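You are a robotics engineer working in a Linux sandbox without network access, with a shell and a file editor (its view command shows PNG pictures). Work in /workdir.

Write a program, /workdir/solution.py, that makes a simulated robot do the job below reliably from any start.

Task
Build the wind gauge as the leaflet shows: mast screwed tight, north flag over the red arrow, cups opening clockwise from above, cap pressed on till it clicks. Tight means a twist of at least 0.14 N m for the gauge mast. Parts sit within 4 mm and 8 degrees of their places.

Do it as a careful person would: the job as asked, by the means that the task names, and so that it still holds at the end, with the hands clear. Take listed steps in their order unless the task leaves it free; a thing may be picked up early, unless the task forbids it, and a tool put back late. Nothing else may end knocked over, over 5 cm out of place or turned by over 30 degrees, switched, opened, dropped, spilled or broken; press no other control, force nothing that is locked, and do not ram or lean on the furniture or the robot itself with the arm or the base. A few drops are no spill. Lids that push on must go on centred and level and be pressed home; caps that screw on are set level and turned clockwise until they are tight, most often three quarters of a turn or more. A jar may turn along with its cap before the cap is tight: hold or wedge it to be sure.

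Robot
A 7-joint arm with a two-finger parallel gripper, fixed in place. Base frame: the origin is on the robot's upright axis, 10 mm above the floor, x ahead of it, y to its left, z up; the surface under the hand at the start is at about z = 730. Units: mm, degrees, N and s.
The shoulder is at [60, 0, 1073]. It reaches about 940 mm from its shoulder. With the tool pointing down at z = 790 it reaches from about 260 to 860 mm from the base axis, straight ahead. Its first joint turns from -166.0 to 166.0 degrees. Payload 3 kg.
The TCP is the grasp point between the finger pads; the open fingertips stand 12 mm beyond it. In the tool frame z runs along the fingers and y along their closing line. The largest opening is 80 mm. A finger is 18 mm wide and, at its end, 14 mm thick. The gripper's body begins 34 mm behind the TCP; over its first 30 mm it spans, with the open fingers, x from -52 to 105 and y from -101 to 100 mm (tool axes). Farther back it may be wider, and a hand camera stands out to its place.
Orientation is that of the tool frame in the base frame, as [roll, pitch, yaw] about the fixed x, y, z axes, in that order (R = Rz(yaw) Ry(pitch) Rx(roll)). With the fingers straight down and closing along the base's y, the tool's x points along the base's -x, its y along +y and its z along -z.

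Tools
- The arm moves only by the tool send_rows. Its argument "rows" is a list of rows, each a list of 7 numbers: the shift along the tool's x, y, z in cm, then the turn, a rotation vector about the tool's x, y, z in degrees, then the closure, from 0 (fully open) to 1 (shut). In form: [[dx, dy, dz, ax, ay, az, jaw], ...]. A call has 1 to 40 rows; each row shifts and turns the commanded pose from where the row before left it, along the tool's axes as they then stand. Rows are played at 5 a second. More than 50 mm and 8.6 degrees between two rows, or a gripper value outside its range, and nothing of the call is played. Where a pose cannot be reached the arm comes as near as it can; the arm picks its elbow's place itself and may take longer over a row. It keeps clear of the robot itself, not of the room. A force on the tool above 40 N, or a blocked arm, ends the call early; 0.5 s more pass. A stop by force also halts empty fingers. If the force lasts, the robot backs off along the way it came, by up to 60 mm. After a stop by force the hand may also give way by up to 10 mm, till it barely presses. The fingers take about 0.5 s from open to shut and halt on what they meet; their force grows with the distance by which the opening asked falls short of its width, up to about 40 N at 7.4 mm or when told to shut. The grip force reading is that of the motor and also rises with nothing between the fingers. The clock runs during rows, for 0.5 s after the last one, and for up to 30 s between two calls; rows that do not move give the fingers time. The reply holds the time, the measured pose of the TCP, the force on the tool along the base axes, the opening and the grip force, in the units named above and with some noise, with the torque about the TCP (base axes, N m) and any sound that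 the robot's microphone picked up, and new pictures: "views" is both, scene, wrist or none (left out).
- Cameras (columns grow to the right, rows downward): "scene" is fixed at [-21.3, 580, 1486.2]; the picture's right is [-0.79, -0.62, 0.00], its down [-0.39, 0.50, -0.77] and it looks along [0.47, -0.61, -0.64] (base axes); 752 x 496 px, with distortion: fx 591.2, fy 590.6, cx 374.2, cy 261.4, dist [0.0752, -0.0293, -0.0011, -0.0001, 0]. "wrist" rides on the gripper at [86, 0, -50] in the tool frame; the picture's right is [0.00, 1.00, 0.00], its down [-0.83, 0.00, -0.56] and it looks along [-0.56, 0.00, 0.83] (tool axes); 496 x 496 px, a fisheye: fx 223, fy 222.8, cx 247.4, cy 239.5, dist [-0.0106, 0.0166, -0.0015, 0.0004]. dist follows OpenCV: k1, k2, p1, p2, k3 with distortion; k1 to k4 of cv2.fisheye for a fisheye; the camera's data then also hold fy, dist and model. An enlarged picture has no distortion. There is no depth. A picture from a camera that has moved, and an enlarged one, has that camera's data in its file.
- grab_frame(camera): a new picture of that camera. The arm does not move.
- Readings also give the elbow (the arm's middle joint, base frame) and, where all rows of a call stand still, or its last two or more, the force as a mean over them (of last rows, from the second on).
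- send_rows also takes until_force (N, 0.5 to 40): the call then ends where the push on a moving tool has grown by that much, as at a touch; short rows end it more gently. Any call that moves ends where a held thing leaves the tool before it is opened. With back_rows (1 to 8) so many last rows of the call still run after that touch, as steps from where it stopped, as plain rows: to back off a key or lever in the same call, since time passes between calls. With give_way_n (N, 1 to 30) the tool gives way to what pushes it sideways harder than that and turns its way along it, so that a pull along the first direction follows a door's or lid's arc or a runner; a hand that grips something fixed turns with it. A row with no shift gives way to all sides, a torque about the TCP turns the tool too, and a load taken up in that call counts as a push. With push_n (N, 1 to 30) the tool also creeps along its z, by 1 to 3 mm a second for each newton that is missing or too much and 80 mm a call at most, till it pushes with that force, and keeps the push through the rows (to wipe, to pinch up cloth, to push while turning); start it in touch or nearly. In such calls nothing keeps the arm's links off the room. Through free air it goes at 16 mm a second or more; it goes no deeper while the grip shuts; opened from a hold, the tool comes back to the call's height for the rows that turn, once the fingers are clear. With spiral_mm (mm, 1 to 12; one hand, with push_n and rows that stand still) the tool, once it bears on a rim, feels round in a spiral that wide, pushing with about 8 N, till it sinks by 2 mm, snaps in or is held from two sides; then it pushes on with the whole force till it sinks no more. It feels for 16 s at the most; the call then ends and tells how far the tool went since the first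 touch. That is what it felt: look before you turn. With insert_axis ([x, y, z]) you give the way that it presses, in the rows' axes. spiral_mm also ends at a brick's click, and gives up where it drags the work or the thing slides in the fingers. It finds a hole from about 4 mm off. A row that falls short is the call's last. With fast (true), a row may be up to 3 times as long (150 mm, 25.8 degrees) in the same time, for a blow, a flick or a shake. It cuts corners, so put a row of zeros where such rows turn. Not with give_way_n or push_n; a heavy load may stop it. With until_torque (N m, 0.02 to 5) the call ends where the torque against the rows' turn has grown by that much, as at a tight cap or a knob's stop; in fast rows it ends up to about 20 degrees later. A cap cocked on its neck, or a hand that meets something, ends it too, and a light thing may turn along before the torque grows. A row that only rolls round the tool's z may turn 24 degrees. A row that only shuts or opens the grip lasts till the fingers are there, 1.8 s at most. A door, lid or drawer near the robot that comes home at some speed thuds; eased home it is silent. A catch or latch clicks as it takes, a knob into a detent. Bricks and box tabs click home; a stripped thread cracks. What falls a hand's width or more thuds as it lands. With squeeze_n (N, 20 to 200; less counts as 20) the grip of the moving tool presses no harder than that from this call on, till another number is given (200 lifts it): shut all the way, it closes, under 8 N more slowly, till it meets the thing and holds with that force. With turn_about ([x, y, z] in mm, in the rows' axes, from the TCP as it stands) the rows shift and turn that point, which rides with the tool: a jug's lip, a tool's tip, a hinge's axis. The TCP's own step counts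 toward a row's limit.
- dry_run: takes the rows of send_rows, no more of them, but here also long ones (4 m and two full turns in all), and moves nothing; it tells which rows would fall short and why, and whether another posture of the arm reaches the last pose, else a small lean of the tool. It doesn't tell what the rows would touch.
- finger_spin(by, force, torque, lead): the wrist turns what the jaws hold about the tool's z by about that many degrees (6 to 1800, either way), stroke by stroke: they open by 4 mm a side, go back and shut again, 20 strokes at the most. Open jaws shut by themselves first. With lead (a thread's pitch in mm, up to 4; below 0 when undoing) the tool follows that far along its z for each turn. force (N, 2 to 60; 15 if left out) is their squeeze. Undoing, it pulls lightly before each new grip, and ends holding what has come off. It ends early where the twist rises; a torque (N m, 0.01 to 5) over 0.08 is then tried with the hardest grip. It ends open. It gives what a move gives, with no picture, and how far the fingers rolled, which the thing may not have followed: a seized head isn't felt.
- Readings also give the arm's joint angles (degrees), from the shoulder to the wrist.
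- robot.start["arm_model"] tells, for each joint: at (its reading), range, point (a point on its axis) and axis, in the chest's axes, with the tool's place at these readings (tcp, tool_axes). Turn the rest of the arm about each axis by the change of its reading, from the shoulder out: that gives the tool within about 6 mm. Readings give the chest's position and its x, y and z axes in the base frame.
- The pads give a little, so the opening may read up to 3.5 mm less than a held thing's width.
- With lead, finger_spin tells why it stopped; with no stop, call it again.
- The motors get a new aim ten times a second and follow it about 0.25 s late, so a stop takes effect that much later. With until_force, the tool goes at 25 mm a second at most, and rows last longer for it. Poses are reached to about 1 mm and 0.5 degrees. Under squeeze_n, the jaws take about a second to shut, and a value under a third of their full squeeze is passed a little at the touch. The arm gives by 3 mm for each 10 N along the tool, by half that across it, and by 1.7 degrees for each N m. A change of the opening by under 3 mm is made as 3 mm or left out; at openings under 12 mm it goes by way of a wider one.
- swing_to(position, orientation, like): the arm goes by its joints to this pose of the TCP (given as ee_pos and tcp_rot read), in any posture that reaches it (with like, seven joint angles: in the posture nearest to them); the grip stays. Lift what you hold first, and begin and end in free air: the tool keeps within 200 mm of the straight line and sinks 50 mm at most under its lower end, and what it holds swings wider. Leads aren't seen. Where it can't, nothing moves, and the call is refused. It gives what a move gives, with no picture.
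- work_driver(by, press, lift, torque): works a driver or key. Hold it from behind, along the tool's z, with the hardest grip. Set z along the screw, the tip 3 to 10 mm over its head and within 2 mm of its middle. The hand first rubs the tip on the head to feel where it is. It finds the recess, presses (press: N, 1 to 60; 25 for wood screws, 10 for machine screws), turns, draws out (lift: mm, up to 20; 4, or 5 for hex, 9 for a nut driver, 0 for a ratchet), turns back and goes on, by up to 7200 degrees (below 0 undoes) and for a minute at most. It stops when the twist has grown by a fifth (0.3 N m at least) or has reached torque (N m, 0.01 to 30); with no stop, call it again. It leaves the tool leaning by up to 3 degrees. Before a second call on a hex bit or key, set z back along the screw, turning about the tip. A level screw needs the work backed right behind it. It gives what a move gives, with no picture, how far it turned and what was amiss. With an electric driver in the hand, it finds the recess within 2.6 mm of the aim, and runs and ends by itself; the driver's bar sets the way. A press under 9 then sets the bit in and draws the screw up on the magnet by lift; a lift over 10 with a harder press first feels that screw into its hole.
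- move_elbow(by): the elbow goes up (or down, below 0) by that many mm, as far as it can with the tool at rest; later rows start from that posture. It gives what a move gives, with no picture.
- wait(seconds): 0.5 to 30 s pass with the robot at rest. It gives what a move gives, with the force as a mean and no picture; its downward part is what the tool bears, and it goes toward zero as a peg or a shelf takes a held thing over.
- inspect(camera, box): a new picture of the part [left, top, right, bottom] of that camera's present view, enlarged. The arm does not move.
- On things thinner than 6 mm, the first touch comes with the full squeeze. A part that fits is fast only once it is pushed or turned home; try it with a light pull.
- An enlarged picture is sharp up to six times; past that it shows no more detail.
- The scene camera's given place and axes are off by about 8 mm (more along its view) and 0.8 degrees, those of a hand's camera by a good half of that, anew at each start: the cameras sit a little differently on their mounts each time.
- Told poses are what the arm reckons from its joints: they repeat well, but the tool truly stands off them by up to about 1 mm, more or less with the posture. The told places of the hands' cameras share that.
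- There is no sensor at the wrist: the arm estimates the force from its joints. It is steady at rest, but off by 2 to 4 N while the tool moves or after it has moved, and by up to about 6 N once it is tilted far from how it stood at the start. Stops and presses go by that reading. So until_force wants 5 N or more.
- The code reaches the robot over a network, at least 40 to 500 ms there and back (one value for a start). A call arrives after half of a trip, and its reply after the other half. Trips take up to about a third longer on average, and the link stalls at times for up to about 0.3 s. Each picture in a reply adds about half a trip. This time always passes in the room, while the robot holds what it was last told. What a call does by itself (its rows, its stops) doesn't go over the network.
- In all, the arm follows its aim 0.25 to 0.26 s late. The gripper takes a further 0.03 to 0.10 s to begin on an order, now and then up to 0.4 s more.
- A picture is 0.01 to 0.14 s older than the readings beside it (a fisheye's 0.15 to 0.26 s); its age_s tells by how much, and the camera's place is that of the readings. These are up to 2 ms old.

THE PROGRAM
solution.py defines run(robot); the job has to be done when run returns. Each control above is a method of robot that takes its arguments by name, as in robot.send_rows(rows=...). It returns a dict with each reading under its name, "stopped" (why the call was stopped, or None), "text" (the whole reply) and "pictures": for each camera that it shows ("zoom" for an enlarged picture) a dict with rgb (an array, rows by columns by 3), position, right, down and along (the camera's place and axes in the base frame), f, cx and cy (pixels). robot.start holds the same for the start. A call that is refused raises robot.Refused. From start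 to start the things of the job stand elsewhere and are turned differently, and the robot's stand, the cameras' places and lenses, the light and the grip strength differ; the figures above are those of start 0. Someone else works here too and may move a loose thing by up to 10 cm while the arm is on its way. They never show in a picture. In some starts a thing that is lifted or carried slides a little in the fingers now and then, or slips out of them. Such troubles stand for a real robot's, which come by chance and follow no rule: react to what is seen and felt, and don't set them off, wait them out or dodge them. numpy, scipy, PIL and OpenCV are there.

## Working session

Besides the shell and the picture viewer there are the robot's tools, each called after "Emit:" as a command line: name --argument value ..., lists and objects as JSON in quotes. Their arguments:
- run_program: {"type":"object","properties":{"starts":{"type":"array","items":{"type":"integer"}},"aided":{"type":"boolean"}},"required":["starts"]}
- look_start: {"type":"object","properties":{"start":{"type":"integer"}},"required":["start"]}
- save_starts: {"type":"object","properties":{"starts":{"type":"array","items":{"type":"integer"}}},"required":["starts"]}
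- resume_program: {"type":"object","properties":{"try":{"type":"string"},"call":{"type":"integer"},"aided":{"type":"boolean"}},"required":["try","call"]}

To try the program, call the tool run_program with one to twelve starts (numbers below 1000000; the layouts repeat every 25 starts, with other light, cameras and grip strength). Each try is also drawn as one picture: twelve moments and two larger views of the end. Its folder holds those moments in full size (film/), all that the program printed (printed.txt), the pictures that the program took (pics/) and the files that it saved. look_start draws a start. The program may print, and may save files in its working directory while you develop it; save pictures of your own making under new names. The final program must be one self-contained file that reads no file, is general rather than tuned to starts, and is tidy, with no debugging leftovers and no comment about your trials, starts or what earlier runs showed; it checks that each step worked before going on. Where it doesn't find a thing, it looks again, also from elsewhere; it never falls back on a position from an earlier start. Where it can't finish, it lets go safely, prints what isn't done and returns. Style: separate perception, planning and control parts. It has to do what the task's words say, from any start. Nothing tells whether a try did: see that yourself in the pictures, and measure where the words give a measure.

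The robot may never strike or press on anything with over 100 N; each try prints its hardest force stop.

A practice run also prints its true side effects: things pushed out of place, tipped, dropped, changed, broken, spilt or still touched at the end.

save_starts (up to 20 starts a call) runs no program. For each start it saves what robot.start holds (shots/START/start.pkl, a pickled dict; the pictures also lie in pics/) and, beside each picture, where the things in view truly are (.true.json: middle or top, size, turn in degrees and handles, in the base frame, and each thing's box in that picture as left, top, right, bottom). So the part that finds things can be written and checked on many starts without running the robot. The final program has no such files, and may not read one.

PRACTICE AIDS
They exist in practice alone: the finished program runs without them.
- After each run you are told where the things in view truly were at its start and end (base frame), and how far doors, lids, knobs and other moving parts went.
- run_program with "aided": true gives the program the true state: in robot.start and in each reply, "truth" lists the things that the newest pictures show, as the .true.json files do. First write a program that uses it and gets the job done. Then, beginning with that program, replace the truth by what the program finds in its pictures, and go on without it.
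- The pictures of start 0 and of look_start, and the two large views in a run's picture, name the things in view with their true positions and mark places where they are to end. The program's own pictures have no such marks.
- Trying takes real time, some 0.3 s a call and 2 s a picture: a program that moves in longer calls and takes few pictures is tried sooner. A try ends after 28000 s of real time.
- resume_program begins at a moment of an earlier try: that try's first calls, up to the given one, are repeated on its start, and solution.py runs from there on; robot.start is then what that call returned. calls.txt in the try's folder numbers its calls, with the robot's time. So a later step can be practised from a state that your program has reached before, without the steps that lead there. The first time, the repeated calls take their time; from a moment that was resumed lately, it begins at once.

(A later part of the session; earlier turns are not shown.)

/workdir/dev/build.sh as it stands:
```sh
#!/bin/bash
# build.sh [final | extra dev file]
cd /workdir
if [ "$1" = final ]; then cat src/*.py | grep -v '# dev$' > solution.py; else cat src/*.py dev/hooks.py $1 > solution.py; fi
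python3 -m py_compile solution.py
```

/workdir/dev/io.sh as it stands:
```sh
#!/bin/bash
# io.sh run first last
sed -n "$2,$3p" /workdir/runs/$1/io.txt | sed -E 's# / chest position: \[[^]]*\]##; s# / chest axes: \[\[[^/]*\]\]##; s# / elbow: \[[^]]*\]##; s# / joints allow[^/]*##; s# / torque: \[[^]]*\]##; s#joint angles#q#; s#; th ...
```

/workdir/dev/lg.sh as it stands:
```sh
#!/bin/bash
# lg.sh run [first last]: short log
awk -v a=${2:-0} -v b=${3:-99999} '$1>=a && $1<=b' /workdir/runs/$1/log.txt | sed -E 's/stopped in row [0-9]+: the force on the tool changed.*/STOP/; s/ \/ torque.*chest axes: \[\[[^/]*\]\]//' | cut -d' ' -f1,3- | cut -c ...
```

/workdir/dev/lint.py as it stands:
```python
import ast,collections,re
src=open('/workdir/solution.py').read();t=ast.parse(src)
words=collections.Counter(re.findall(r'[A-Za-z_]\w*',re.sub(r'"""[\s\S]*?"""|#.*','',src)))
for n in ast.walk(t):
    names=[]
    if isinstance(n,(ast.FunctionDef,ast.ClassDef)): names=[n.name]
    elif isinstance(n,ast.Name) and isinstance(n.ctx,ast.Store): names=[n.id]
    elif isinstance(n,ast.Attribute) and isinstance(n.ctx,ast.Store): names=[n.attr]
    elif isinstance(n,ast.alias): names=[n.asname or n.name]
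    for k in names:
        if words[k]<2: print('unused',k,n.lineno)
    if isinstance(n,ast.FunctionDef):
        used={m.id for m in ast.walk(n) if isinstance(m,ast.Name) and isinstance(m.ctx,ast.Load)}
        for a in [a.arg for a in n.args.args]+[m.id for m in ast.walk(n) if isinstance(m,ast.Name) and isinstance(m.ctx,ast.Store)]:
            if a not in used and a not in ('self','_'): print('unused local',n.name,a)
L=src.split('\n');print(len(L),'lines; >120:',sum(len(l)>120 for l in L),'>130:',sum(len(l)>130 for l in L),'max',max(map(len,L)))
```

```bash
cd /workdir && cat src/54_handler.py src/60_job.py
```

```text
# =============================================================================
# Control: taking parts and putting them in place
# =============================================================================

def centred(held, hold):
    """A part's pose in the hand once the closing pads have squared it up."""
    frame = held @ hold.frame
    normal = frame[:3, 1] * np.sign(frame[1, 1])
    squared = from_vector(np.r_[0, 0, 0, np.degrees(np.cross(normal, (0, 1, 0)))]) @ pose(axes=frame[:3, :3])
    return shift(frame[0, 3], 0, frame[2, 3]) @ squared @ inverse(hold.frame)


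def next_probe(misses):
    """Where to feel for a seat's mouth, counted from where it is seen, after these (spot, depth sunk) misses.

    A miss that sank deeper than others has stuck on the chamfer, so the mouth is next to it.
    """
    offsets = np.array(list(itertools.product(np.linspace(-4.5, 4.5, 31), repeat=2)))

    def chances(spots):
        return np.clip(1.8 - cdist(spots, offsets), 0, 0.9)

    belief = (2 + np.sum(offsets ** 2, axis=1)) ** -2
    for spot, sunk in misses:
        chance = chances([spot])[0]
        belief *= 1 - chance
        if sunk > min(other for _, other in misses) + 1.2:
            belief *= 0.1 + (chance > 0)
    return offsets[np.argmax(chances(offsets) @ belief)]


class Handler:
    """The hand's skills."""
    MOST_PROBES = 13
    # By so many degrees the hand can turn about the mast, with its camera between two arms of the cross.
    STROKE = 28

    def __init__(self, mover, scout, planner):
        self.mover, self.scout, self.planner = mover, scout, planner
        self.arm, self.world = mover.arm, scout.world
        self.grip = self.taken_from = None

    @property
    def held_pose(self):
        return self.arm.tool @ self.mover.held

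    @property
    def held_tip(self):
        """The point of the held part that goes into its seat first."""
        return apply(self.held_pose, (0, 0, self.mover.part.kind.shape.low[2]))

    def carry_out(self, transfer):
        self.pick(transfer)
        if transfer.goal.seat:
            self.insert(seat_goals(transfer.part.kind, [transfer.goal.seat]))
        else:
            self.park(parking_goals([transfer.goal.pose]))

    @contextlib.contextmanager
    def _attempt_at(self, tool):
        """After a setback at this pose of the tool, plans prefer other poses."""
        try:
            yield
        except Setback:
            self.planner.shunned.append(tool)
            raise

    def pick(self, transfer):
        """Takes the part and lifts it clear."""
        arm, part, grip = self.arm, transfer.part, transfer.grip
        with self._attempt_at(part.pose @ grip.tool):
            arm.set_opening(grip.opening)
            self.mover.hover(transfer.way_in)
            self.scout.sight_from_above(part, (part.pose @ grip.tool)[:3, 3])
            self._lower_onto(part, part.pose @ grip.tool)
            self._shut_on(grip.hold)
            log("shut", arm.opening, grip.hold.width, to_vector(inverse(part.pose @ grip.tool) @ arm.tool))  # dev
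            self.grip, self.taken_from, arm.sounds = grip, part.pose, ""
            if not self._holds():
                arm.set_opening(grip.opening)
                raise Setback(f"the jaws missed the {part.kind.name}")
            self.mover.part, self.mover.held = part, centred(inverse(arm.tool) @ part.pose, grip.hold)
            part.pose, part.seat, part.mounted = None, None, False
            if arm.nudge(30 * UP, force=15):
                raise Setback(f"the {part.kind.name} has not come up with the hand")
            self.check_hold()

    def _lower_onto(self, part, tool):
        """Lowers the open hand to the grip; where the fingertips have to go down to the tray, until they touch it."""
        arm, out = self.arm, way_out(tool)
        is_low = Load(arm.opening).clearance(self.world.obstacles((part,)), shift(*-2 * out) @ tool, 1.0) < 0
        if not arm.feel(shift(*5 * out) @ tool):
            arm.nudge(tool[:3, 3] - 2.5 * is_low * out - arm.tool[:3, 3], speed=6, force=6)
        if (arm.tool[:3, 3] - tool[:3, 3]) @ out > 3:
            raise Knock(f"the fingers met something above the {part.kind.name}")

    def _shut_on(self, hold):
        """Shuts the jaws; in a rough hold step by step, and giving way if a fingertip rides up the part."""
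        arm = self.arm
        for opening in np.arange(arm.opening - 4, 12, -4) if hold.is_rough else ():
            arm.set_opening(opening, hold.squeeze)
            log("step", opening, arm.opening, arm.force)  # dev
            if arm.force[2] > 9:
                arm.glide(shift(z=0.2 * arm.force[2]) @ arm.tool, speed=20)
            elif arm.opening > opening + 2:
                break
        arm.set_opening(0, hold.squeeze)

    def _holds(self):
        hold = self.grip.hold
        return max(0 if hold.is_rough else hold.width - 4, 0.6) < self.arm.opening < hold.width + 2.5

    def check_hold(self):
        """Measures how the part lies in the hand, and returns the view in which it did."""
        arm, kind = self.arm, self.mover.part.kind
        arm.settle()
        if not self._holds():
            raise Setback(f"the {kind.name} has slipped")
        if self.grip.hold.is_rough:
            return None
        view = self.scout.picture(0.7 * self.held_pose[:3, 3] + 0.3 * arm.tool[:3, 3],
                                  35 + 0.45 * np.linalg.norm(self.mover.held[:3, 3]))
        score, held = locate_held(kind, self.mover.held, arm.tool, view)
        show("held " + kind.name, [view], kind.shape, arm.tool @ held, score, to_vector(held @ inverse(self.mover.held)), arm.opening)  # dev
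        if score < LIKELY - 0.1:
            raise Setback(f"the {kind.name} has turned in the fingers")
        self.mover.held = held
        return view

    def carry(self, goals):
        """Brings the held part over one of the goals, and returns that goal."""
        part = self.mover.part
        grip = replace(self.grip, tool=inverse(self.mover.held))
        for transfer in self.planner.placements(part, [grip], goals, margin=-2.2)[:10]:
            way = self.planner.way_to_place(transfer)
            if way:
                with contextlib.suppress(NoWay), self._attempt_at(way.poses[-1]):
                    self.mover.hover(way)
                    return transfer.goal
        self.planner.shunned.append(self.taken_from @ self.grip.tool)
        raise Setback(f"the {part.kind.name} can't be brought to its place in this grip")

    def release(self):
        """Opens the jaws and draws the fingers off the part."""
        self.mover.part.pose = self.held_pose
        self.mover.part = self.mover.held = None
        self.arm.set_opening(max(release_opening(self.grip.hold), self.arm.opening + 6))
        self.arm.nudge(25 * way_out(self.arm.tool), force=12)

    def park(self, goals):
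        """Lays the held part down on the tray."""
        goal = self.carry(goals)
        self.arm.nudge(goal.pose[:3, 3] - UP - self.held_pose[:3, 3], speed=12, force=6)
        self.release()

    def insert(self, goals):
        """Puts the held part into its seat, probing round the mouth where it doesn't go in at once."""
        part, goal, misses = self.mover.part, self.carry(goals), []
        seat, depth = goal.seat, goal.lift - HEADROOM
        place = inverse(seat.pose) @ goal.pose
        with self._attempt_at(goal.pose @ inverse(self.mover.held)):
            for _ in range(self.MOST_PROBES):
                self.scout.sight_carrier(seat.carrier, self.check_hold())
                if gap(goal.pose, seat.pose @ place)[0] > 8:
                    goal = self.carry([replace(goal, pose=seat.pose @ place)])
                    self.scout.sight_carrier(seat.carrier, self.check_hold())
                mouth = seat.pose @ shift(*next_probe(misses), depth) @ place
                sunk = self._enter(mouth, depth)
                if self._is_caught(seat, depth, sunk, misses):
                    break
                misses.append((apply(inverse(seat.pose), self.held_tip)[:2], sunk))
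                self.arm.nudge(UP * (mouth[2, 3] + HEADROOM - 2 - self.held_pose[2, 3]), force=15)
            else:
                raise Setback(f"the {part.kind.name} doesn't find its way in")
            self._slide_down(mouth @ shift(z=-depth), beyond=4 * (depth > seat.depth - 0.1))
        self.release()
        part.pose, part.seat = seat.pose @ shift(z=seat.proud), seat

    def _enter(self, mouth, depth):
        """Lines the part up over its pose at the seat's mouth, and pushes; returns how far it went past that."""
        arm, kind = self.arm, self.mover.part.kind
        push = depth - 0.5 if kind.has_tenon else min(depth, 7)

        def way_to(height):
            return apply(mouth, (0, 0, height + kind.shape.low[2])) - self.held_tip

        lined_up = mouth @ shift(z=HEADROOM - 3) @ inverse(self.mover.held)
        if gap(mouth, self.held_pose)[1] > 0.8 and arm.feel(lined_up, speed=12):
            return 0.0
        for height in (6, 3):
            arm.nudge(way_to(height), speed=12)
        log("align", -way_to(0), gap(mouth, self.held_pose)[1], arm.force)  # dev
        arm.nudge(way_to(1) * (0.7, 0.7, 1), -(1 + push) * mouth[:3, 2], speed=5, force=7)
        log("enter", -way_to(0), arm.force, arm.stopped)  # dev
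        return way_to(0)[2]

    def _is_caught(self, seat, depth, sunk, misses):
        """Whether the held part, which has sunk so far past the seat's mouth, is inside it.

        An arm that spins on the mast tips or turns aside under a tenon that misses, so there it takes more proof.
        """
        if seat.carrier.kind not in SPINNERS:
            return sunk > max(min(depth / 2, 4.5), 2 + min((other for _, other in misses), default=0))
        if sunk < 9:
            return False
        self.scout.sight_carrier(seat.carrier, self.check_hold())
        return np.all(np.abs(apply(inverse(seat.pose), self.held_tip)[:2]) < (6.5, 4))

    def _slide_down(self, target, beyond):
        """Lowers the part along what guides it, easing off any push from the side."""
        arm, axis = self.arm, target[:3, 2]

        def left():
            return (self.held_pose[:3, 3] - target[:3, 3]) @ axis

        for force in (10, 10, 20):
            stopped = False
            while left() > 5 and not stopped:
                ease = 0.1 * arm.force * (1, 1, 0) * (np.linalg.norm(arm.force[:2]) > 3)
                stopped = arm.nudge(ease - axis * min(left() - 3, 25), speed=20, force=force)
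                log("down", (self.held_pose - target)[:3, 3], arm.force, arm.stopped)  # dev
            if left() <= 5:
                arm.nudge(-axis * (left() + beyond), speed=6, force=force)
                log("home", (self.held_pose - target)[:3, 3], arm.force, arm.stopped)  # dev
            if np.linalg.norm((self.held_pose - target)[:2, 3]) > 7:
                break
            if left() < 2.5 or not self._holds():
                return
        raise Setback(f"the {self.mover.part.kind.name} sticks on its way down")

    def let_go(self):
        """After a setback: lays down what the hand still holds, or notes where it was lost."""
        arm, part = self.arm, self.mover.part
        if part is None:
            return
        arm.set_opening(0, self.grip.hold.squeeze)
        if arm.opening > 0.6:
            with contextlib.suppress(Setback):
                turns = [*self.planner.tray_rests(part.kind), pose(axes=self.taken_from[:3, :3])]
                poses = [T for rest in turns for T in self.planner.parking_poses(part, rest)] + [self.taken_from]
                return self.park(parking_goals(poses, np.linspace(0, 6, len(poses))))
            if self._holds():
                arm.nudge(UP * (self.world.tray[2, 3] - arm.tool[2, 3]), force=6)
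        below = np.r_[self.held_pose[:2, 3], self.world.tray[2, 3]]
        self.release()
        part.pose = set_down(part.kind.shape, part.kind.rests[0], below)

    def _reach_for(self, ways, opening):
        """Brings the empty hand along the first of the ways up to its last leg, and returns the pose at its end."""
        for way in itertools.islice(ways, 5):
            with contextlib.suppress(NoWay):
                self.arm.set_opening(opening)
                self.mover.hover(way)
                return way.poses[-1]
        raise NoWay("the hand has no way to the mast")

    def screw_tight(self, mast):
        """Spins the mast down by the rod, then tightens it by the foot, where the pads have more leverage."""
        is_snug = self._spin_down(mast)
        mast.pose = mast.seat.pose
        self.scout.measure_carrier(mast.seat.carrier)
        if not is_snug and not (self.scout.measure(mast) and mast.seat.misfit(mast)[1] < 1.5):
            raise Setback("the mast doesn't go down its thread")
        self._tighten(mast)

    def _spin_down(self, mast):
        """Turns the rod clockwise; tells whether the thread's end was felt twice running, before the grip slipped."""
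        arm, stops = self.arm, 0
        tool = self._reach_for(self.planner.ways_from_above(mast.seat.pose @ shift(z=MAST_LENGTH - 12), 20), 20)
        with self._attempt_at(tool):
            self._lower_onto(mast, tool)
        for angle in (540, 540, 420, 150, 90, 90):
            arm.spin(by=angle, force=60, lead=THREAD_PITCH, torque=SNUG_TWIST)
            log("spin", arm.text.split("fingers rolled")[1], (arm.tool - tool)[:3, 3], angle_between(arm.tool[:3, 2], -UP))  # dev
            stops = stops + 1 if "torque asked" in (arm.stopped or "") else 0
            if stops == 2:
                break
            drift = inverse(tool) @ arm.tool
            arm.feel(tool @ shift(z=drift[2, 3]) @ turn("z", heading(drift[:3, 0])))
        arm.nudge(35 * UP)
        return stops == 2

    def _tighten(self, mast):
        """Turns the foot clockwise in strokes that go far past tight, so that the pads slip on it like a clutch."""
        arm, foot = self.arm, mast.seat.pose @ shift(z=MAST_FOOT - 12)
        tool = self._reach_for(self.planner.ways_from_aside(foot, 30, self.STROKE), 30)
        with self._attempt_at(tool):
            self._lower_onto(mast, tool)
            for _ in range(4):
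                arm.set_opening(0, TIGHTENING_SQUEEZE)
                arm.settle()
                step = to_vector(inverse(arm.tool) @ foot @ turn("z", -1) @ inverse(foot) @ arm.tool)
                has_turned = 16 < arm.opening < 22 and not arm.play([step] * self.STROKE, until_force=15)
                log("stroke", has_turned, arm.opening, arm.force, arm.text.split("gripper_force")[1][:7], angle_between(arm.tool[:3, 2], -UP))  # dev
                arm.set_opening(30)
                if not has_turned or arm.feel(tool):
                    raise Setback("the hand can't turn the mast's foot")

    def press_home(self, cap):
        """Presses on the cap with the shut fingers, ever harder, until it clicks."""
        arm = self.arm

        def has_clicked():
            return "snap" in arm.sounds or "click" in arm.sounds

        top = cap.seat.pose @ shift(z=cap.seat.misfit(cap)[1] + CAP_HEIGHT)
        tool = self._reach_for(self.planner.ways_from_above(top @ shift(z=FINGERTIP + 2), 0), 0)
        for force in (18, 27, 34):
            arm.nudge(tool[:3, 3] - 25 * UP - arm.tool[:3, 3], speed=5, force=force)
            log("press", (arm.tool - tool)[:3, 3], arm.sounds)  # dev
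            if has_clicked():
                break
        arm.nudge(25 * UP)
        if not has_clicked():
            raise Setback("the cap doesn't click")
        cap.pose = cap.seat.pose


# =============================================================================
# The job
# =============================================================================

class Job:
    MOST_MOVES = 16

    def __init__(self, robot):
        arm = Arm(robot)
        cameras, kinematics = Cameras(robot, arm), Kinematics(robot.start)
        self.world = World(find_base(arm, cameras, kinematics))
        router = Router(kinematics, self.world)
        self.mover, self.planner = Mover(arm, router), Planner(router)
        self.assembly = Assembly(self.planner)
        self.scout = Scout(self.mover, cameras)
        self.handler = Handler(self.mover, self.scout, self.planner)
        self.setbacks = self.knocks = 0
        self.done_once, self.given_up = set(), set()

    def persist(self, step, tries):
        """Repeats a step until it is done; tells whether it is. Knocks hint at a thing that was overlooked."""
        for _ in range(tries):
            try:
                if self.knocks >= 3:
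                    self.knocks = 0
                    self.take_stock()
                if step():
                    return True
            except Setback as setback:
                print(f"Setback: {setback}.")
                self.setbacks += 1
                self.knocks += isinstance(setback, Knock)
                self.handler.let_go()
        return False

    def get_bearings(self):
        self.scout.measure_base()
        self.scout.measure_leaflet()
        self.take_stock()
        dump(self.world, self.planner)  # dev
        return True

    def take_stock(self):
        for part in self.scout.survey():
            with contextlib.suppress(Setback):
                self.scout.pin_down(part)

    def carry_out(self, transfer):
        log("PLAN", describe(transfer))  # dev
        if transfer.goal.seat:
            self.scout.measure_carrier(transfer.goal.seat.carrier)
        self.handler.carry_out(transfer)

    def set_aside(self, part):
        self.scout.pin_down(part)
        transfer = self.assembly.aside(part)
        if transfer:
            self.carry_out(transfer)
        return True

    def advance(self, part, seats):
        """Makes the next move on a measured part's way to one of the seats."""
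        dump(self.world, self.planner)  # dev
        measured = [part]
        while (transfer := self.assembly.next_transfer(part, seats)) and transfer.part not in measured:
            self.scout.pin_down(transfer.part)
            measured.append(transfer.part)
        if transfer is None:
            self.scout.look_around(part.middle)
            self.assembly.cleared.clear()
            self.planner.shunned.clear()
            raise Setback(f"the hand has no way to take the {part.kind.name}")
        self.carry_out(transfer)
        self.assembly.cleared.add((transfer.part, part))

    def stand_up(self, flag):
        """Works toward having the flag stand in a holder; tells whether it does."""
        self.scout.pin_down(flag)
        if any(seat.holds(flag) for seat in self.assembly.racks + self.assembly.seats(flag)):
            return True
        self.advance(flag, self.assembly.free_racks(flag) or self.assembly.seats(flag))
        return False

    def mount(self, part):
        """Works toward having the part fast in its seat; tells whether it is."""
        self.scout.pin_down(part)
        seats = self.assembly.seats(part)
        seat = next((seat for seat in seats if seat.holds(part, loosely=True)), None)
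        if seat is None:
            self.advance(part, seats)
            return False
        if part.seat is not seat:
            part.pose, part.seat = seat.aligned(part), seat
        fasten = {MAST: self.handler.screw_tight, CAP: self.handler.press_home}.get(part.kind)
        if fasten:
            fasten(part)
            self.scout.measure_carrier(seat.carrier)
            self.scout.measure(part)
        part.mounted = seat.holds(part)
        log("MOUNTED", part.kind.name, part.mounted, seat.misfit(part))  # dev
        return part.mounted

    def assemble(self):
        """Takes the leaflet's open steps in order; tells whether it came to the end.

        A mishap may undo an earlier step. If that can't be put right, the later steps are still taken.
        """
        last_flag = self.world.part(SOUTH)
        for _ in range(2 * len(KINDS)):
            part = next((part for part in self.assembly.steps if not part.mounted and part not in self.given_up), None)
            if part is None:
                return True
            if part.kind is NORTH and not last_flag.mounted:
                self.persist(functools.partial(self.stand_up, last_flag), self.MOST_MOVES)
            setbacks = self.setbacks
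            if self.persist(functools.partial(self.mount, part), self.MOST_MOVES):
                self.done_once.add(part)
            elif part in self.done_once:
                self.given_up.add(part)
            else:
                break
            if self.setbacks > setbacks:
                self.persist(self.inspect, 1)
        return False

    def inspect(self):
        """Looks whether the parts that were mounted in slots have stayed there; tells whether all have."""
        slotted = [part for part in self.assembly.steps if part.mounted and part.kind.has_tenon]
        self.scout.measure(self.world.base)
        for carrier, parts in itertools.groupby(slotted, key=lambda part: part.seat.carrier):
            self.scout.measure(carrier)
            for part in parts:
                part.mounted = self.scout.is_seated(part)
                log("FINAL", part.kind.name, part.mounted, part.seat.misfit(part))  # dev
        return all(part.mounted for part in slotted)

    def build(self):
        if self.persist(self.get_bearings, 3):
            for part in self.assembly.hemmed_in():
                self.persist(functools.partial(self.set_aside, part), 4)
            self.persist(lambda: not self.assemble() or self.inspect(), 3)
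        with contextlib.suppress(Setback):
            self.mover.withdraw()
        return [part.kind.name for part in self.assembly.steps if not part.mounted]


def run(robot):
    robot = Logged(robot)  # dev
    try:
        missing = Job(robot).build()
    except Setback as setback:
        print(f"Not done: {setback}, so nothing is built.")
    else:
        print("Not done: " + ", ".join(missing) + "." if missing else "The wind gauge is built.")
```

```bash
cd /workdir && for r in 031_start105 031_start111; do grep -n "stops so far" runs/$r/io.txt | sed -E 's/^([0-9]+):.*(stops so far: [0-9]+).*/\1 \2/' | awk '{if($5!=p)print; p=$5}'; done
```

```text
1287 stops so far: 1
418 stops so far: 1
629 stops so far: 2
```

```bash
cd /workdir && dev/io.sh 031_start105 1284 1289 | cut -c1-520; echo; dev/io.sh 031_start111 415 420 | cut -c1-520; echo; dev/io.sh 031_start111 626 631 | cut -c1-520; dev/lg.sh 031_start111 405 425;  dev/lg.sh 031_start111 610 640; cat src/50_control.py
```

```text
1284 wait {'seconds': 0.5} -> t: 2533.1 / ee_pos: [455.2, -27.1, 796.9] / tcp_rot: [180.0, -4.9, -173.0] / force: [-0.2, 0.9, -0.4] / mean force: [-0.14, 0.9, -0.36] / opening: 30.0 / gripper_force: 0.0 / q: [-3.3, 12.9, -0.7, 152.8, -2.5, 19.1, -8.6]
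1285 inspect {'camera': 'wrist', 'box': '[179 228 317 365]'} -> 3.08 times; it has an f, cx and cy of its own
1286 send_rows {'rows': (5, '[-1.4 0.3 24.7 -0 0.1 0.2]'), 'until_force': 9} -> t: 2535.5 / ee_pos: [454.5, -26.4, 772.3] / tcp_rot: [180.0, -5.0, -173.5] / force: [-0.2, 1.1, 1.0] / opening: 30.0 / gripper_force: 0.1 / q: [-3.0, 17.8, -0.8, 151.8, -2.5, 15.3, -7.9]
1287 send_rows {'rows': (7, '[-0.6 -0.5 7.6 0 0 0]'), 'until_force': 6} -> t: 2537.6 / ee_pos: [454.9, -27.2, 767.0] / tcp_rot: [180.0, -4.9, -173.5] / force: [-0.8, 1.4, 0.5] / opening: 30.0 / gripper_force: 0.1 / q: [-3.1, 18.9, -0.9, 151.5, -2.5, 14.5, -8.0]/ stops so far: 1, the hardest at 40 N / stopped in row 7: the force on the tool passed its limit at 40 N (the readings are from after the stop)
1288 send_rows {'rows': (1, '[0 0 0 0 0 0]'), 'squeeze_n': 200.0} -> t: 2538.8 / ee_pos: [455.0, -27.2, 766.9] / tcp_rot: [180.0, -4.9, -173.5] / force: [-0.7, 1.3, 0.2] / mean force: [-0.81, 1.36, 0.37] / opening: 17.0 / gripper_force: 26.1 / q: [-3.1, 18.9, -0.8, 151.5, -2.5, 14.5, -8.0]/ stops so far: 1, the hardest at 40 N
1289 send_rows {'rows': (6, '[2.6 0 -29.9 0 0 0]'), 'until_force': 15} -> t: 2540.9 / ee_pos: [455.0, -27.5, 796.4] / tcp_rot: [180.0, -4.9, -173.5] / force: [0.4, -0.1, -0.6] / opening: 17.0 / gripper_force: 26.5 / q: [-3.3, 13.0, -0.7, 152.8, -2.3, 19.1, -8.3]/ stops so far: 1, the hardest at 40 N

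415 inspect {'camera': 'wrist', 'box': '[147 172 349 373]'} -> 1.97 times; it has an f, cx and cy of its own
416 send_rows {'rows': (5, '[9.1 0.2 22.6 -0.1 0.1 0.4]'), 'until_force': 9} -> t: 902.7 / ee_pos: [237.9, 466.8, 767.1] / tcp_rot: [-179.8, 19.6, -40.1] / force: [-1.9, 0.1, 1.2] / opening: 44.3 / gripper_force: 0.0 / q: [52.7, 28.4, 15.9, 135.0, 44.6, 16.2, -116.4]
417 send_rows {'rows': (7, '[3 0.5 7.4 0 0 0]'), 'until_force': 6} -> t: 904.8 / ee_pos: [237.4, 466.0, 760.4] / tcp_rot: [-179.9, 19.6, -40.1] / force: [-0.7, 1.1, 5.1] / opening: 44.5 / gripper_force: 0.1 / q: [52.4, 29.5, 16.2, 134.6, 44.9, 15.5, -117.0]
418 send_rows {'rows': (1, '[0 0 0 0 0 0]'), 'squeeze_n': 20.0} -> t: 905.9 / ee_pos: [237.7, 465.2, 760.4] / tcp_rot: [180.0, 19.6, -40.2] / force: [0.4, 0.8, 0.2] / mean force: [-1.07, 0.14, 6.65] / opening: 31.0 / gripper_force: 20.9 / q: [52.3, 29.4, 16.2, 134.7, 44.8, 15.6, -116.9]/ stops so far: 1, the hardest at 40 N / stopped in row 1: the force on the tool passed its limit at 40 N (the readings are from after the stop)
419 send_rows {'rows': (7, '[-10.1 0 -28.3 0 0 0]'), 'until_force': 15} -> t: 908.2 / ee_pos: [238.0, 465.3, 790.0] / tcp_rot: [179.9, 19.6, -40.2] / force: [-1.3, 0.7, 0.7] / opening: 31.0 / gripper_force: 20.7 / q: [53.1, 24.4, 15.1, 136.5, 42.5, 18.8, -113.5]/ stops so far: 1, the hardest at 40 N
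420 wait {'seconds': 0.5} -> t: 909.5 / ee_pos: [238.0, 465.4, 789.8] / tcp_rot: [179.9, 19.6, -40.2] / force: [-1.3, 0.6, 0.9] / mean force: [-1.24, 0.76, 0.66] / opening: 31.0 / gripper_force: 20.5 / q: [53.1, 24.4, 15.1, 136.5, 42.5, 18.8, -113.6] / stops so far: 1, the hardest at 40 N

626 inspect {'camera': 'wrist', 'box': '[186 255 308 374]'} -> 3.44 times; it has an f, cx and cy of its own
627 send_rows {'rows': (5, '[-16.1 0 18.9 0.2 0.1 0.2]'), 'until_force': 9} -> t: 1263.9 / ee_pos: [332.1, 301.0, 767.0] / tcp_rot: [-179.8, -40.0, -7.5] / force: [-1.4, -0.7, 1.7] / opening: 34.0 / gripper_force: 0.1 / q: [70.2, 21.6, -15.0, 147.2, -103.0, 30.8, -15.7]/ stops so far: 1, the hardest at 40 N
628 send_rows {'rows': (7, '[-4.7 -0.4 6.1 0 0 0]'), 'until_force': 6} -> t: 1266.1 / ee_pos: [332.4, 302.0, 760.7] / tcp_rot: [180.0, -40.1, -7.3] / force: [-1.9, 0.2, 6.0] / opening: 34.4 / gripper_force: 0.7 / q: [70.1, 23.0, -14.6, 146.5, -103.4, 30.9, -14.9]/ stops so far: 1, the hardest at 40 N
629 send_rows {'rows': (1, '[0 0 0 0 0 0]'), 'squeeze_n': 200.0} -> t: 1267.1 / ee_pos: [332.1, 301.9, 760.7] / tcp_rot: [180.0, -40.1, -7.3] / force: [-1.4, 0.8, 0.6] / mean force: [-1.98, -0.17, 7.15] / opening: 22.5 / gripper_force: 0.0 / q: [70.1, 22.9, -14.6, 146.5, -103.3, 31.0, -14.9]/ stops so far: 2, the hardest at 40 N / stopped in row 1: the force on the tool passed its limit at 40 N (the readings are from after the stop)
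630 send_rows {'rows': (7, '[19.3 0 -22.9 0 0 0]'), 'until_force': 15} -> t: 1269.3 / ee_pos: [332.7, 302.0, 791.0] / tcp_rot: [-179.9, -40.1, -7.4] / force: [-0.1, 0.2, -0.8] / opening: 19.8 / gripper_force: 21.2 / q: [70.0, 16.7, -15.1, 149.4, -99.4, 31.4, -21.1]/ stops so far: 2, the hardest at 40 N
631 wait {'seconds': 0.5} -> t: 1270.6 / ee_pos: [332.6, 302.0, 790.8] / tcp_rot: [180.0, -40.1, -7.3] / force: [-0.3, 0.0, -0.8] / mean force: [-0.17, 0.23, -0.81] / opening: 19.8 / gripper_force: 21.6 / q: [70.0, 16.8, -15.1, 149.4, -99.4, 31.4, -21.1] / stops so far: 2, the hardest at 40 N
410 #52 measure compass cross 0.95 [-0 -0.1 0.2 0 0 -0]
415 #53 hover west flag 0.81 [0.1 0 0.7 0 -0 -0]
418 shut 31.00 32.00 [0.9 0.8 1 0.1 0.4 0.2]
421 #54 held west flag 0.96 [0.4 0.2 0.5 -0.1 0 0.1] 31.00
614 #83 examine brass bearing 0.82
614 PLAN brass bearing -> gauge mast h10 c3.7 +40>+39 tcp[-1.7 1 16.2]
620 #84 measure gauge mast 0.70 [0.2 -0.1 0.2 -0 0.1 -0]
626 #85 hover brass bearing 0.82 [-0 -0.2 -0 0 0 -0]
629 shut 22.50 22 [-1.1 -0.5 0.5 -0 0.1 -0]
632 #86 held brass bearing 0.86 [-0.2 -0 -0.3 0 -0.1 0] 19.80
638 #87 held brass bearing 0.85 [0.1 -0.2 0.1 0.1 0 0] 19.80
638 #88 carrier gauge mast 0.69 [0.3 0.1 0 -0 0 0]
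640 align [-0.7 0.2 3.1] 0.44 [0.3 0.5 1.9]


# =============================================================================
# Control: the arm and the cameras
# =============================================================================

class Setback(Exception):
    """A step has not gone as planned."""


class NoWay(Setback):
    """The arm can't get to a pose."""


class Knock(Setback):
    """The hand has met something where nothing should be."""


class Arm:
    """The robot's moves, in poses of the base frame, and its newest readings."""
    ROW_TIME, MOST_ROWS = 0.2, 40

    def __init__(self, robot):
        self.robot = robot
        self.sounds = ""
        self._read(robot.start)
        self.closure = self._closure(self.opening)

    def _read(self, reply):
        self.tool = pose(reply["ee_pos"], Rotation.from_euler("xyz", reply["tcp_rot"], degrees=True).as_matrix())
        self.joints = np.array(reply["joint angles"], float)
        self.force = np.array(reply["force"], float)
        self.opening = reply["opening"]
        self.stopped = reply.get("stopped")
        self.text = reply.get("text", "")  # dev
        self.sounds += "".join(line for line in reply.get("text", "").splitlines() if line.startswith("heard"))

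    @staticmethod
    def _closure(opening):
        return float(np.clip(1 - opening / 80, 0, 1))

    def play(self, rows, **options):
        """Plays rows of shifts in mm and turns; tells whether they were stopped."""
        rows = [[*(float(v) / 10 for v in row[:3]), *map(float, row[3:]), self.closure] for row in rows]
        for first in range(0, len(rows), self.MOST_ROWS):
            self._read(self.robot.send_rows(rows=rows[first:first + self.MOST_ROWS], **options))
            if self.stopped:
                break
        return bool(self.stopped)

    def glide(self, *targets, speed, **options):
        """Moves the tool along straight lines; tells whether it was stopped."""
        rows, here = [], self.tool
        for target in targets:
            change = to_vector(inverse(here) @ target)
            count = int(max(np.linalg.norm(change[:3]) / (speed * self.ROW_TIME), np.linalg.norm(change[3:]) / 4)) + 1
            steps = [from_vector(change * k / count) for k in range(count + 1)]
            rows += [to_vector(inverse(a) @ b) for a, b in zip(steps, steps[1:])]
            here = target
        return self.play(rows, **options)

    def feel(self, *targets, speed=25, force=9):
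        """Moves slowly until the tool meets something; tells whether it did."""
        return self.glide(*targets, speed=speed, until_force=force)

    def nudge(self, *vectors, **options):
        """Feels its way along the vectors, one after the other, without turning."""
        return self.feel(*(shift(*way) @ self.tool for way in np.cumsum(vectors, axis=0)), **options)

    def swing(self, tool, posture):
        angles = Rotation.from_matrix(tool[:3, :3]).as_euler("xyz", degrees=True)
        self._read(self.robot.swing_to(position=tool[:3, 3].tolist(), orientation=angles.tolist(),
                                       like=posture.tolist()))

    def set_opening(self, opening, squeeze=FULL_SQUEEZE):
        self.closure = self._closure(opening)
        self.play([np.zeros(6)], squeeze_n=squeeze)

    def settle(self):
        self._read(self.robot.wait(seconds=0.5))

    def spin(self, **options):
        self._read(self.robot.finger_spin(**options))
        self.closure = self._closure(self.opening)


class Cameras:
    """Takes enlarged pictures."""

    def __init__(self, robot, arm):
        self.robot, self.arm = robot, arm
        self.lenses = robot.start["pictures"]
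        self.told_mount = inverse(arm.tool) @ camera_pose(self.lenses["wrist"])
        self.error = np.eye(4)

    @property
    def mount(self):
        return self.told_mount @ self.error

    def scene(self):
        height, width = self.lenses["scene"]["rgb"].shape[:2]
        picture = self.robot.inspect(camera="scene", box=[0, 0, width, height])["pictures"]["zoom"]
        return View(picture, camera_pose(picture))

    def wrist(self, point, radius):
        """A view of the ball about the point."""
        lens = self.lenses["wrist"]
        centre = apply(inverse(self.arm.tool @ self.mount), point)
        right = unit(np.cross((0, 1, 0), centre))
        down = np.cross(unit(centre), right)
        pixels = lens_pixels(lens, centre + radius * np.array([right, -right, down, -down]))
        size = np.array(lens["rgb"].shape[1::-1])
        window = np.r_[np.clip(pixels.min(axis=0), 0, size - 40), np.clip(pixels.max(axis=0), 40, size)]
        picture = self.robot.inspect(camera="wrist", box=window.round().astype(int).tolist())["pictures"]["zoom"]
        return View(picture, camera_pose(picture) @ self.error)


class Mover:
    """Carries out the router's ways, and keeps track of what the hand holds."""

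    def __init__(self, arm, router):
        self.arm, self.router = arm, router
        self.part = self.held = None
        self.came_from = arm.tool

    @property
    def load(self):
        return Load(self.arm.opening, self.part and self.part.kind.shape, self.held)

    def withdraw(self):
        """Brings the hand into free air. Until a clear way shows, it feels its way up, then back the way it came."""
        for step in range(12):
            tool = self.arm.tool
            gate = self.router.gate(tool, self.arm.joints, self.load)
            if gate is not None:
                break
            self.arm.nudge(20 * (way_out(tool) if step < 2 else unit((self.came_from - tool)[:3, 3] + 5 * step * UP)))
        else:
            raise Setback("there is no clear way out for the hand")
        if gap(gate[0], self.arm.tool)[0] > 10 and self.arm.glide(gate[0], speed=60):
            raise Setback("the hand met something on its way out")

    def travel(self, posture):
        """Swings through free air to the posture."""
        self.withdraw()
        for _ in range(8):
            path = self.router.swings(self.arm.joints, posture, self.load)
            if path is None:
                break
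            try:
                for stop in path:
                    self.arm.swing(self.router.kinematics.tool_at(stop), stop)
                    if self.arm.stopped:
                        raise Setback("a swing was stopped")
                return
            except self.arm.robot.Refused:
                self.router.refused.append((self.arm.joints, stop))
        raise NoWay("the arm has no way to a pose")

    def hover(self, approach):
        """Goes along the approach up to its last leg."""
        self.travel(approach.posture)
        self.came_from = self.arm.tool
        if self.arm.feel(approach.poses[1]):
            raise Knock("the hand met something on its way in")
```

```bash
cd /workdir && dev/build.sh final && python3 dev/lint.py; wc -l solution.py; grep -n -i -E "# dev|open\(|pickle|truth|log\(|show\(|dump\(|imwrite|Logged" solution.py | head; head -60 solution.py
```

```text
unused run 2980
2987 lines; >120: 0 >130: 0 max 120
2986 solution.py
797:    def may_show(self, view, spot, reach):
954:        if any(template.may_show(view, spot, reach) for view in near):
"""Builds the wind gauge of the leaflet.

The file has five parts: geometry, the kit's shapes, perception, planning and
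control; the job at the end puts them together. Poses are 4 x 4 matrices, and
lengths and angles are in mm and degrees.
"""
import contextlib
import functools
import itertools
from dataclasses import dataclass, replace

import cv2
import numpy as np
from scipy.optimize import least_squares
from scipy.spatial import ConvexHull, cKDTree
from scipy.spatial.distance import cdist
from scipy.spatial.transform import Rotation

# =============================================================================
# Geometry
# =============================================================================

UP = np.array([0.0, 0.0, 1.0])


def unit(v):
    v = np.asarray(v, float)
    return v / np.maximum(np.linalg.norm(v, axis=-1, keepdims=True), 1e-12)


def pose(position=(0, 0, 0), axes=None):
    T = np.eye(4)
    T[:3, 3] = position
    if axes is not None:
        T[:3, :3] = axes
    return T


def shift(x=0.0, y=0.0, z=0.0):
    return pose((x, y, z))


def turn(axis, degrees):
    i, j = {"x": (1, 2), "y": (2, 0), "z": (0, 1)}[axis]
    c, s = np.cos(np.radians(degrees)), np.sin(np.radians(degrees))
    T = np.eye(4)
    T[i, i], T[i, j], T[j, i], T[j, j] = c, -s, s, c
    return T


def inverse(T):
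    return pose(-T[:3, :3].T @ T[:3, 3], T[:3, :3].T)


def apply(T, points):
    return np.asarray(points, float) @ T[:3, :3].T + T[:3, 3]


def from_vector(v):
    """The pose with a shift v[:3] and a rotation vector v[3:]."""
```

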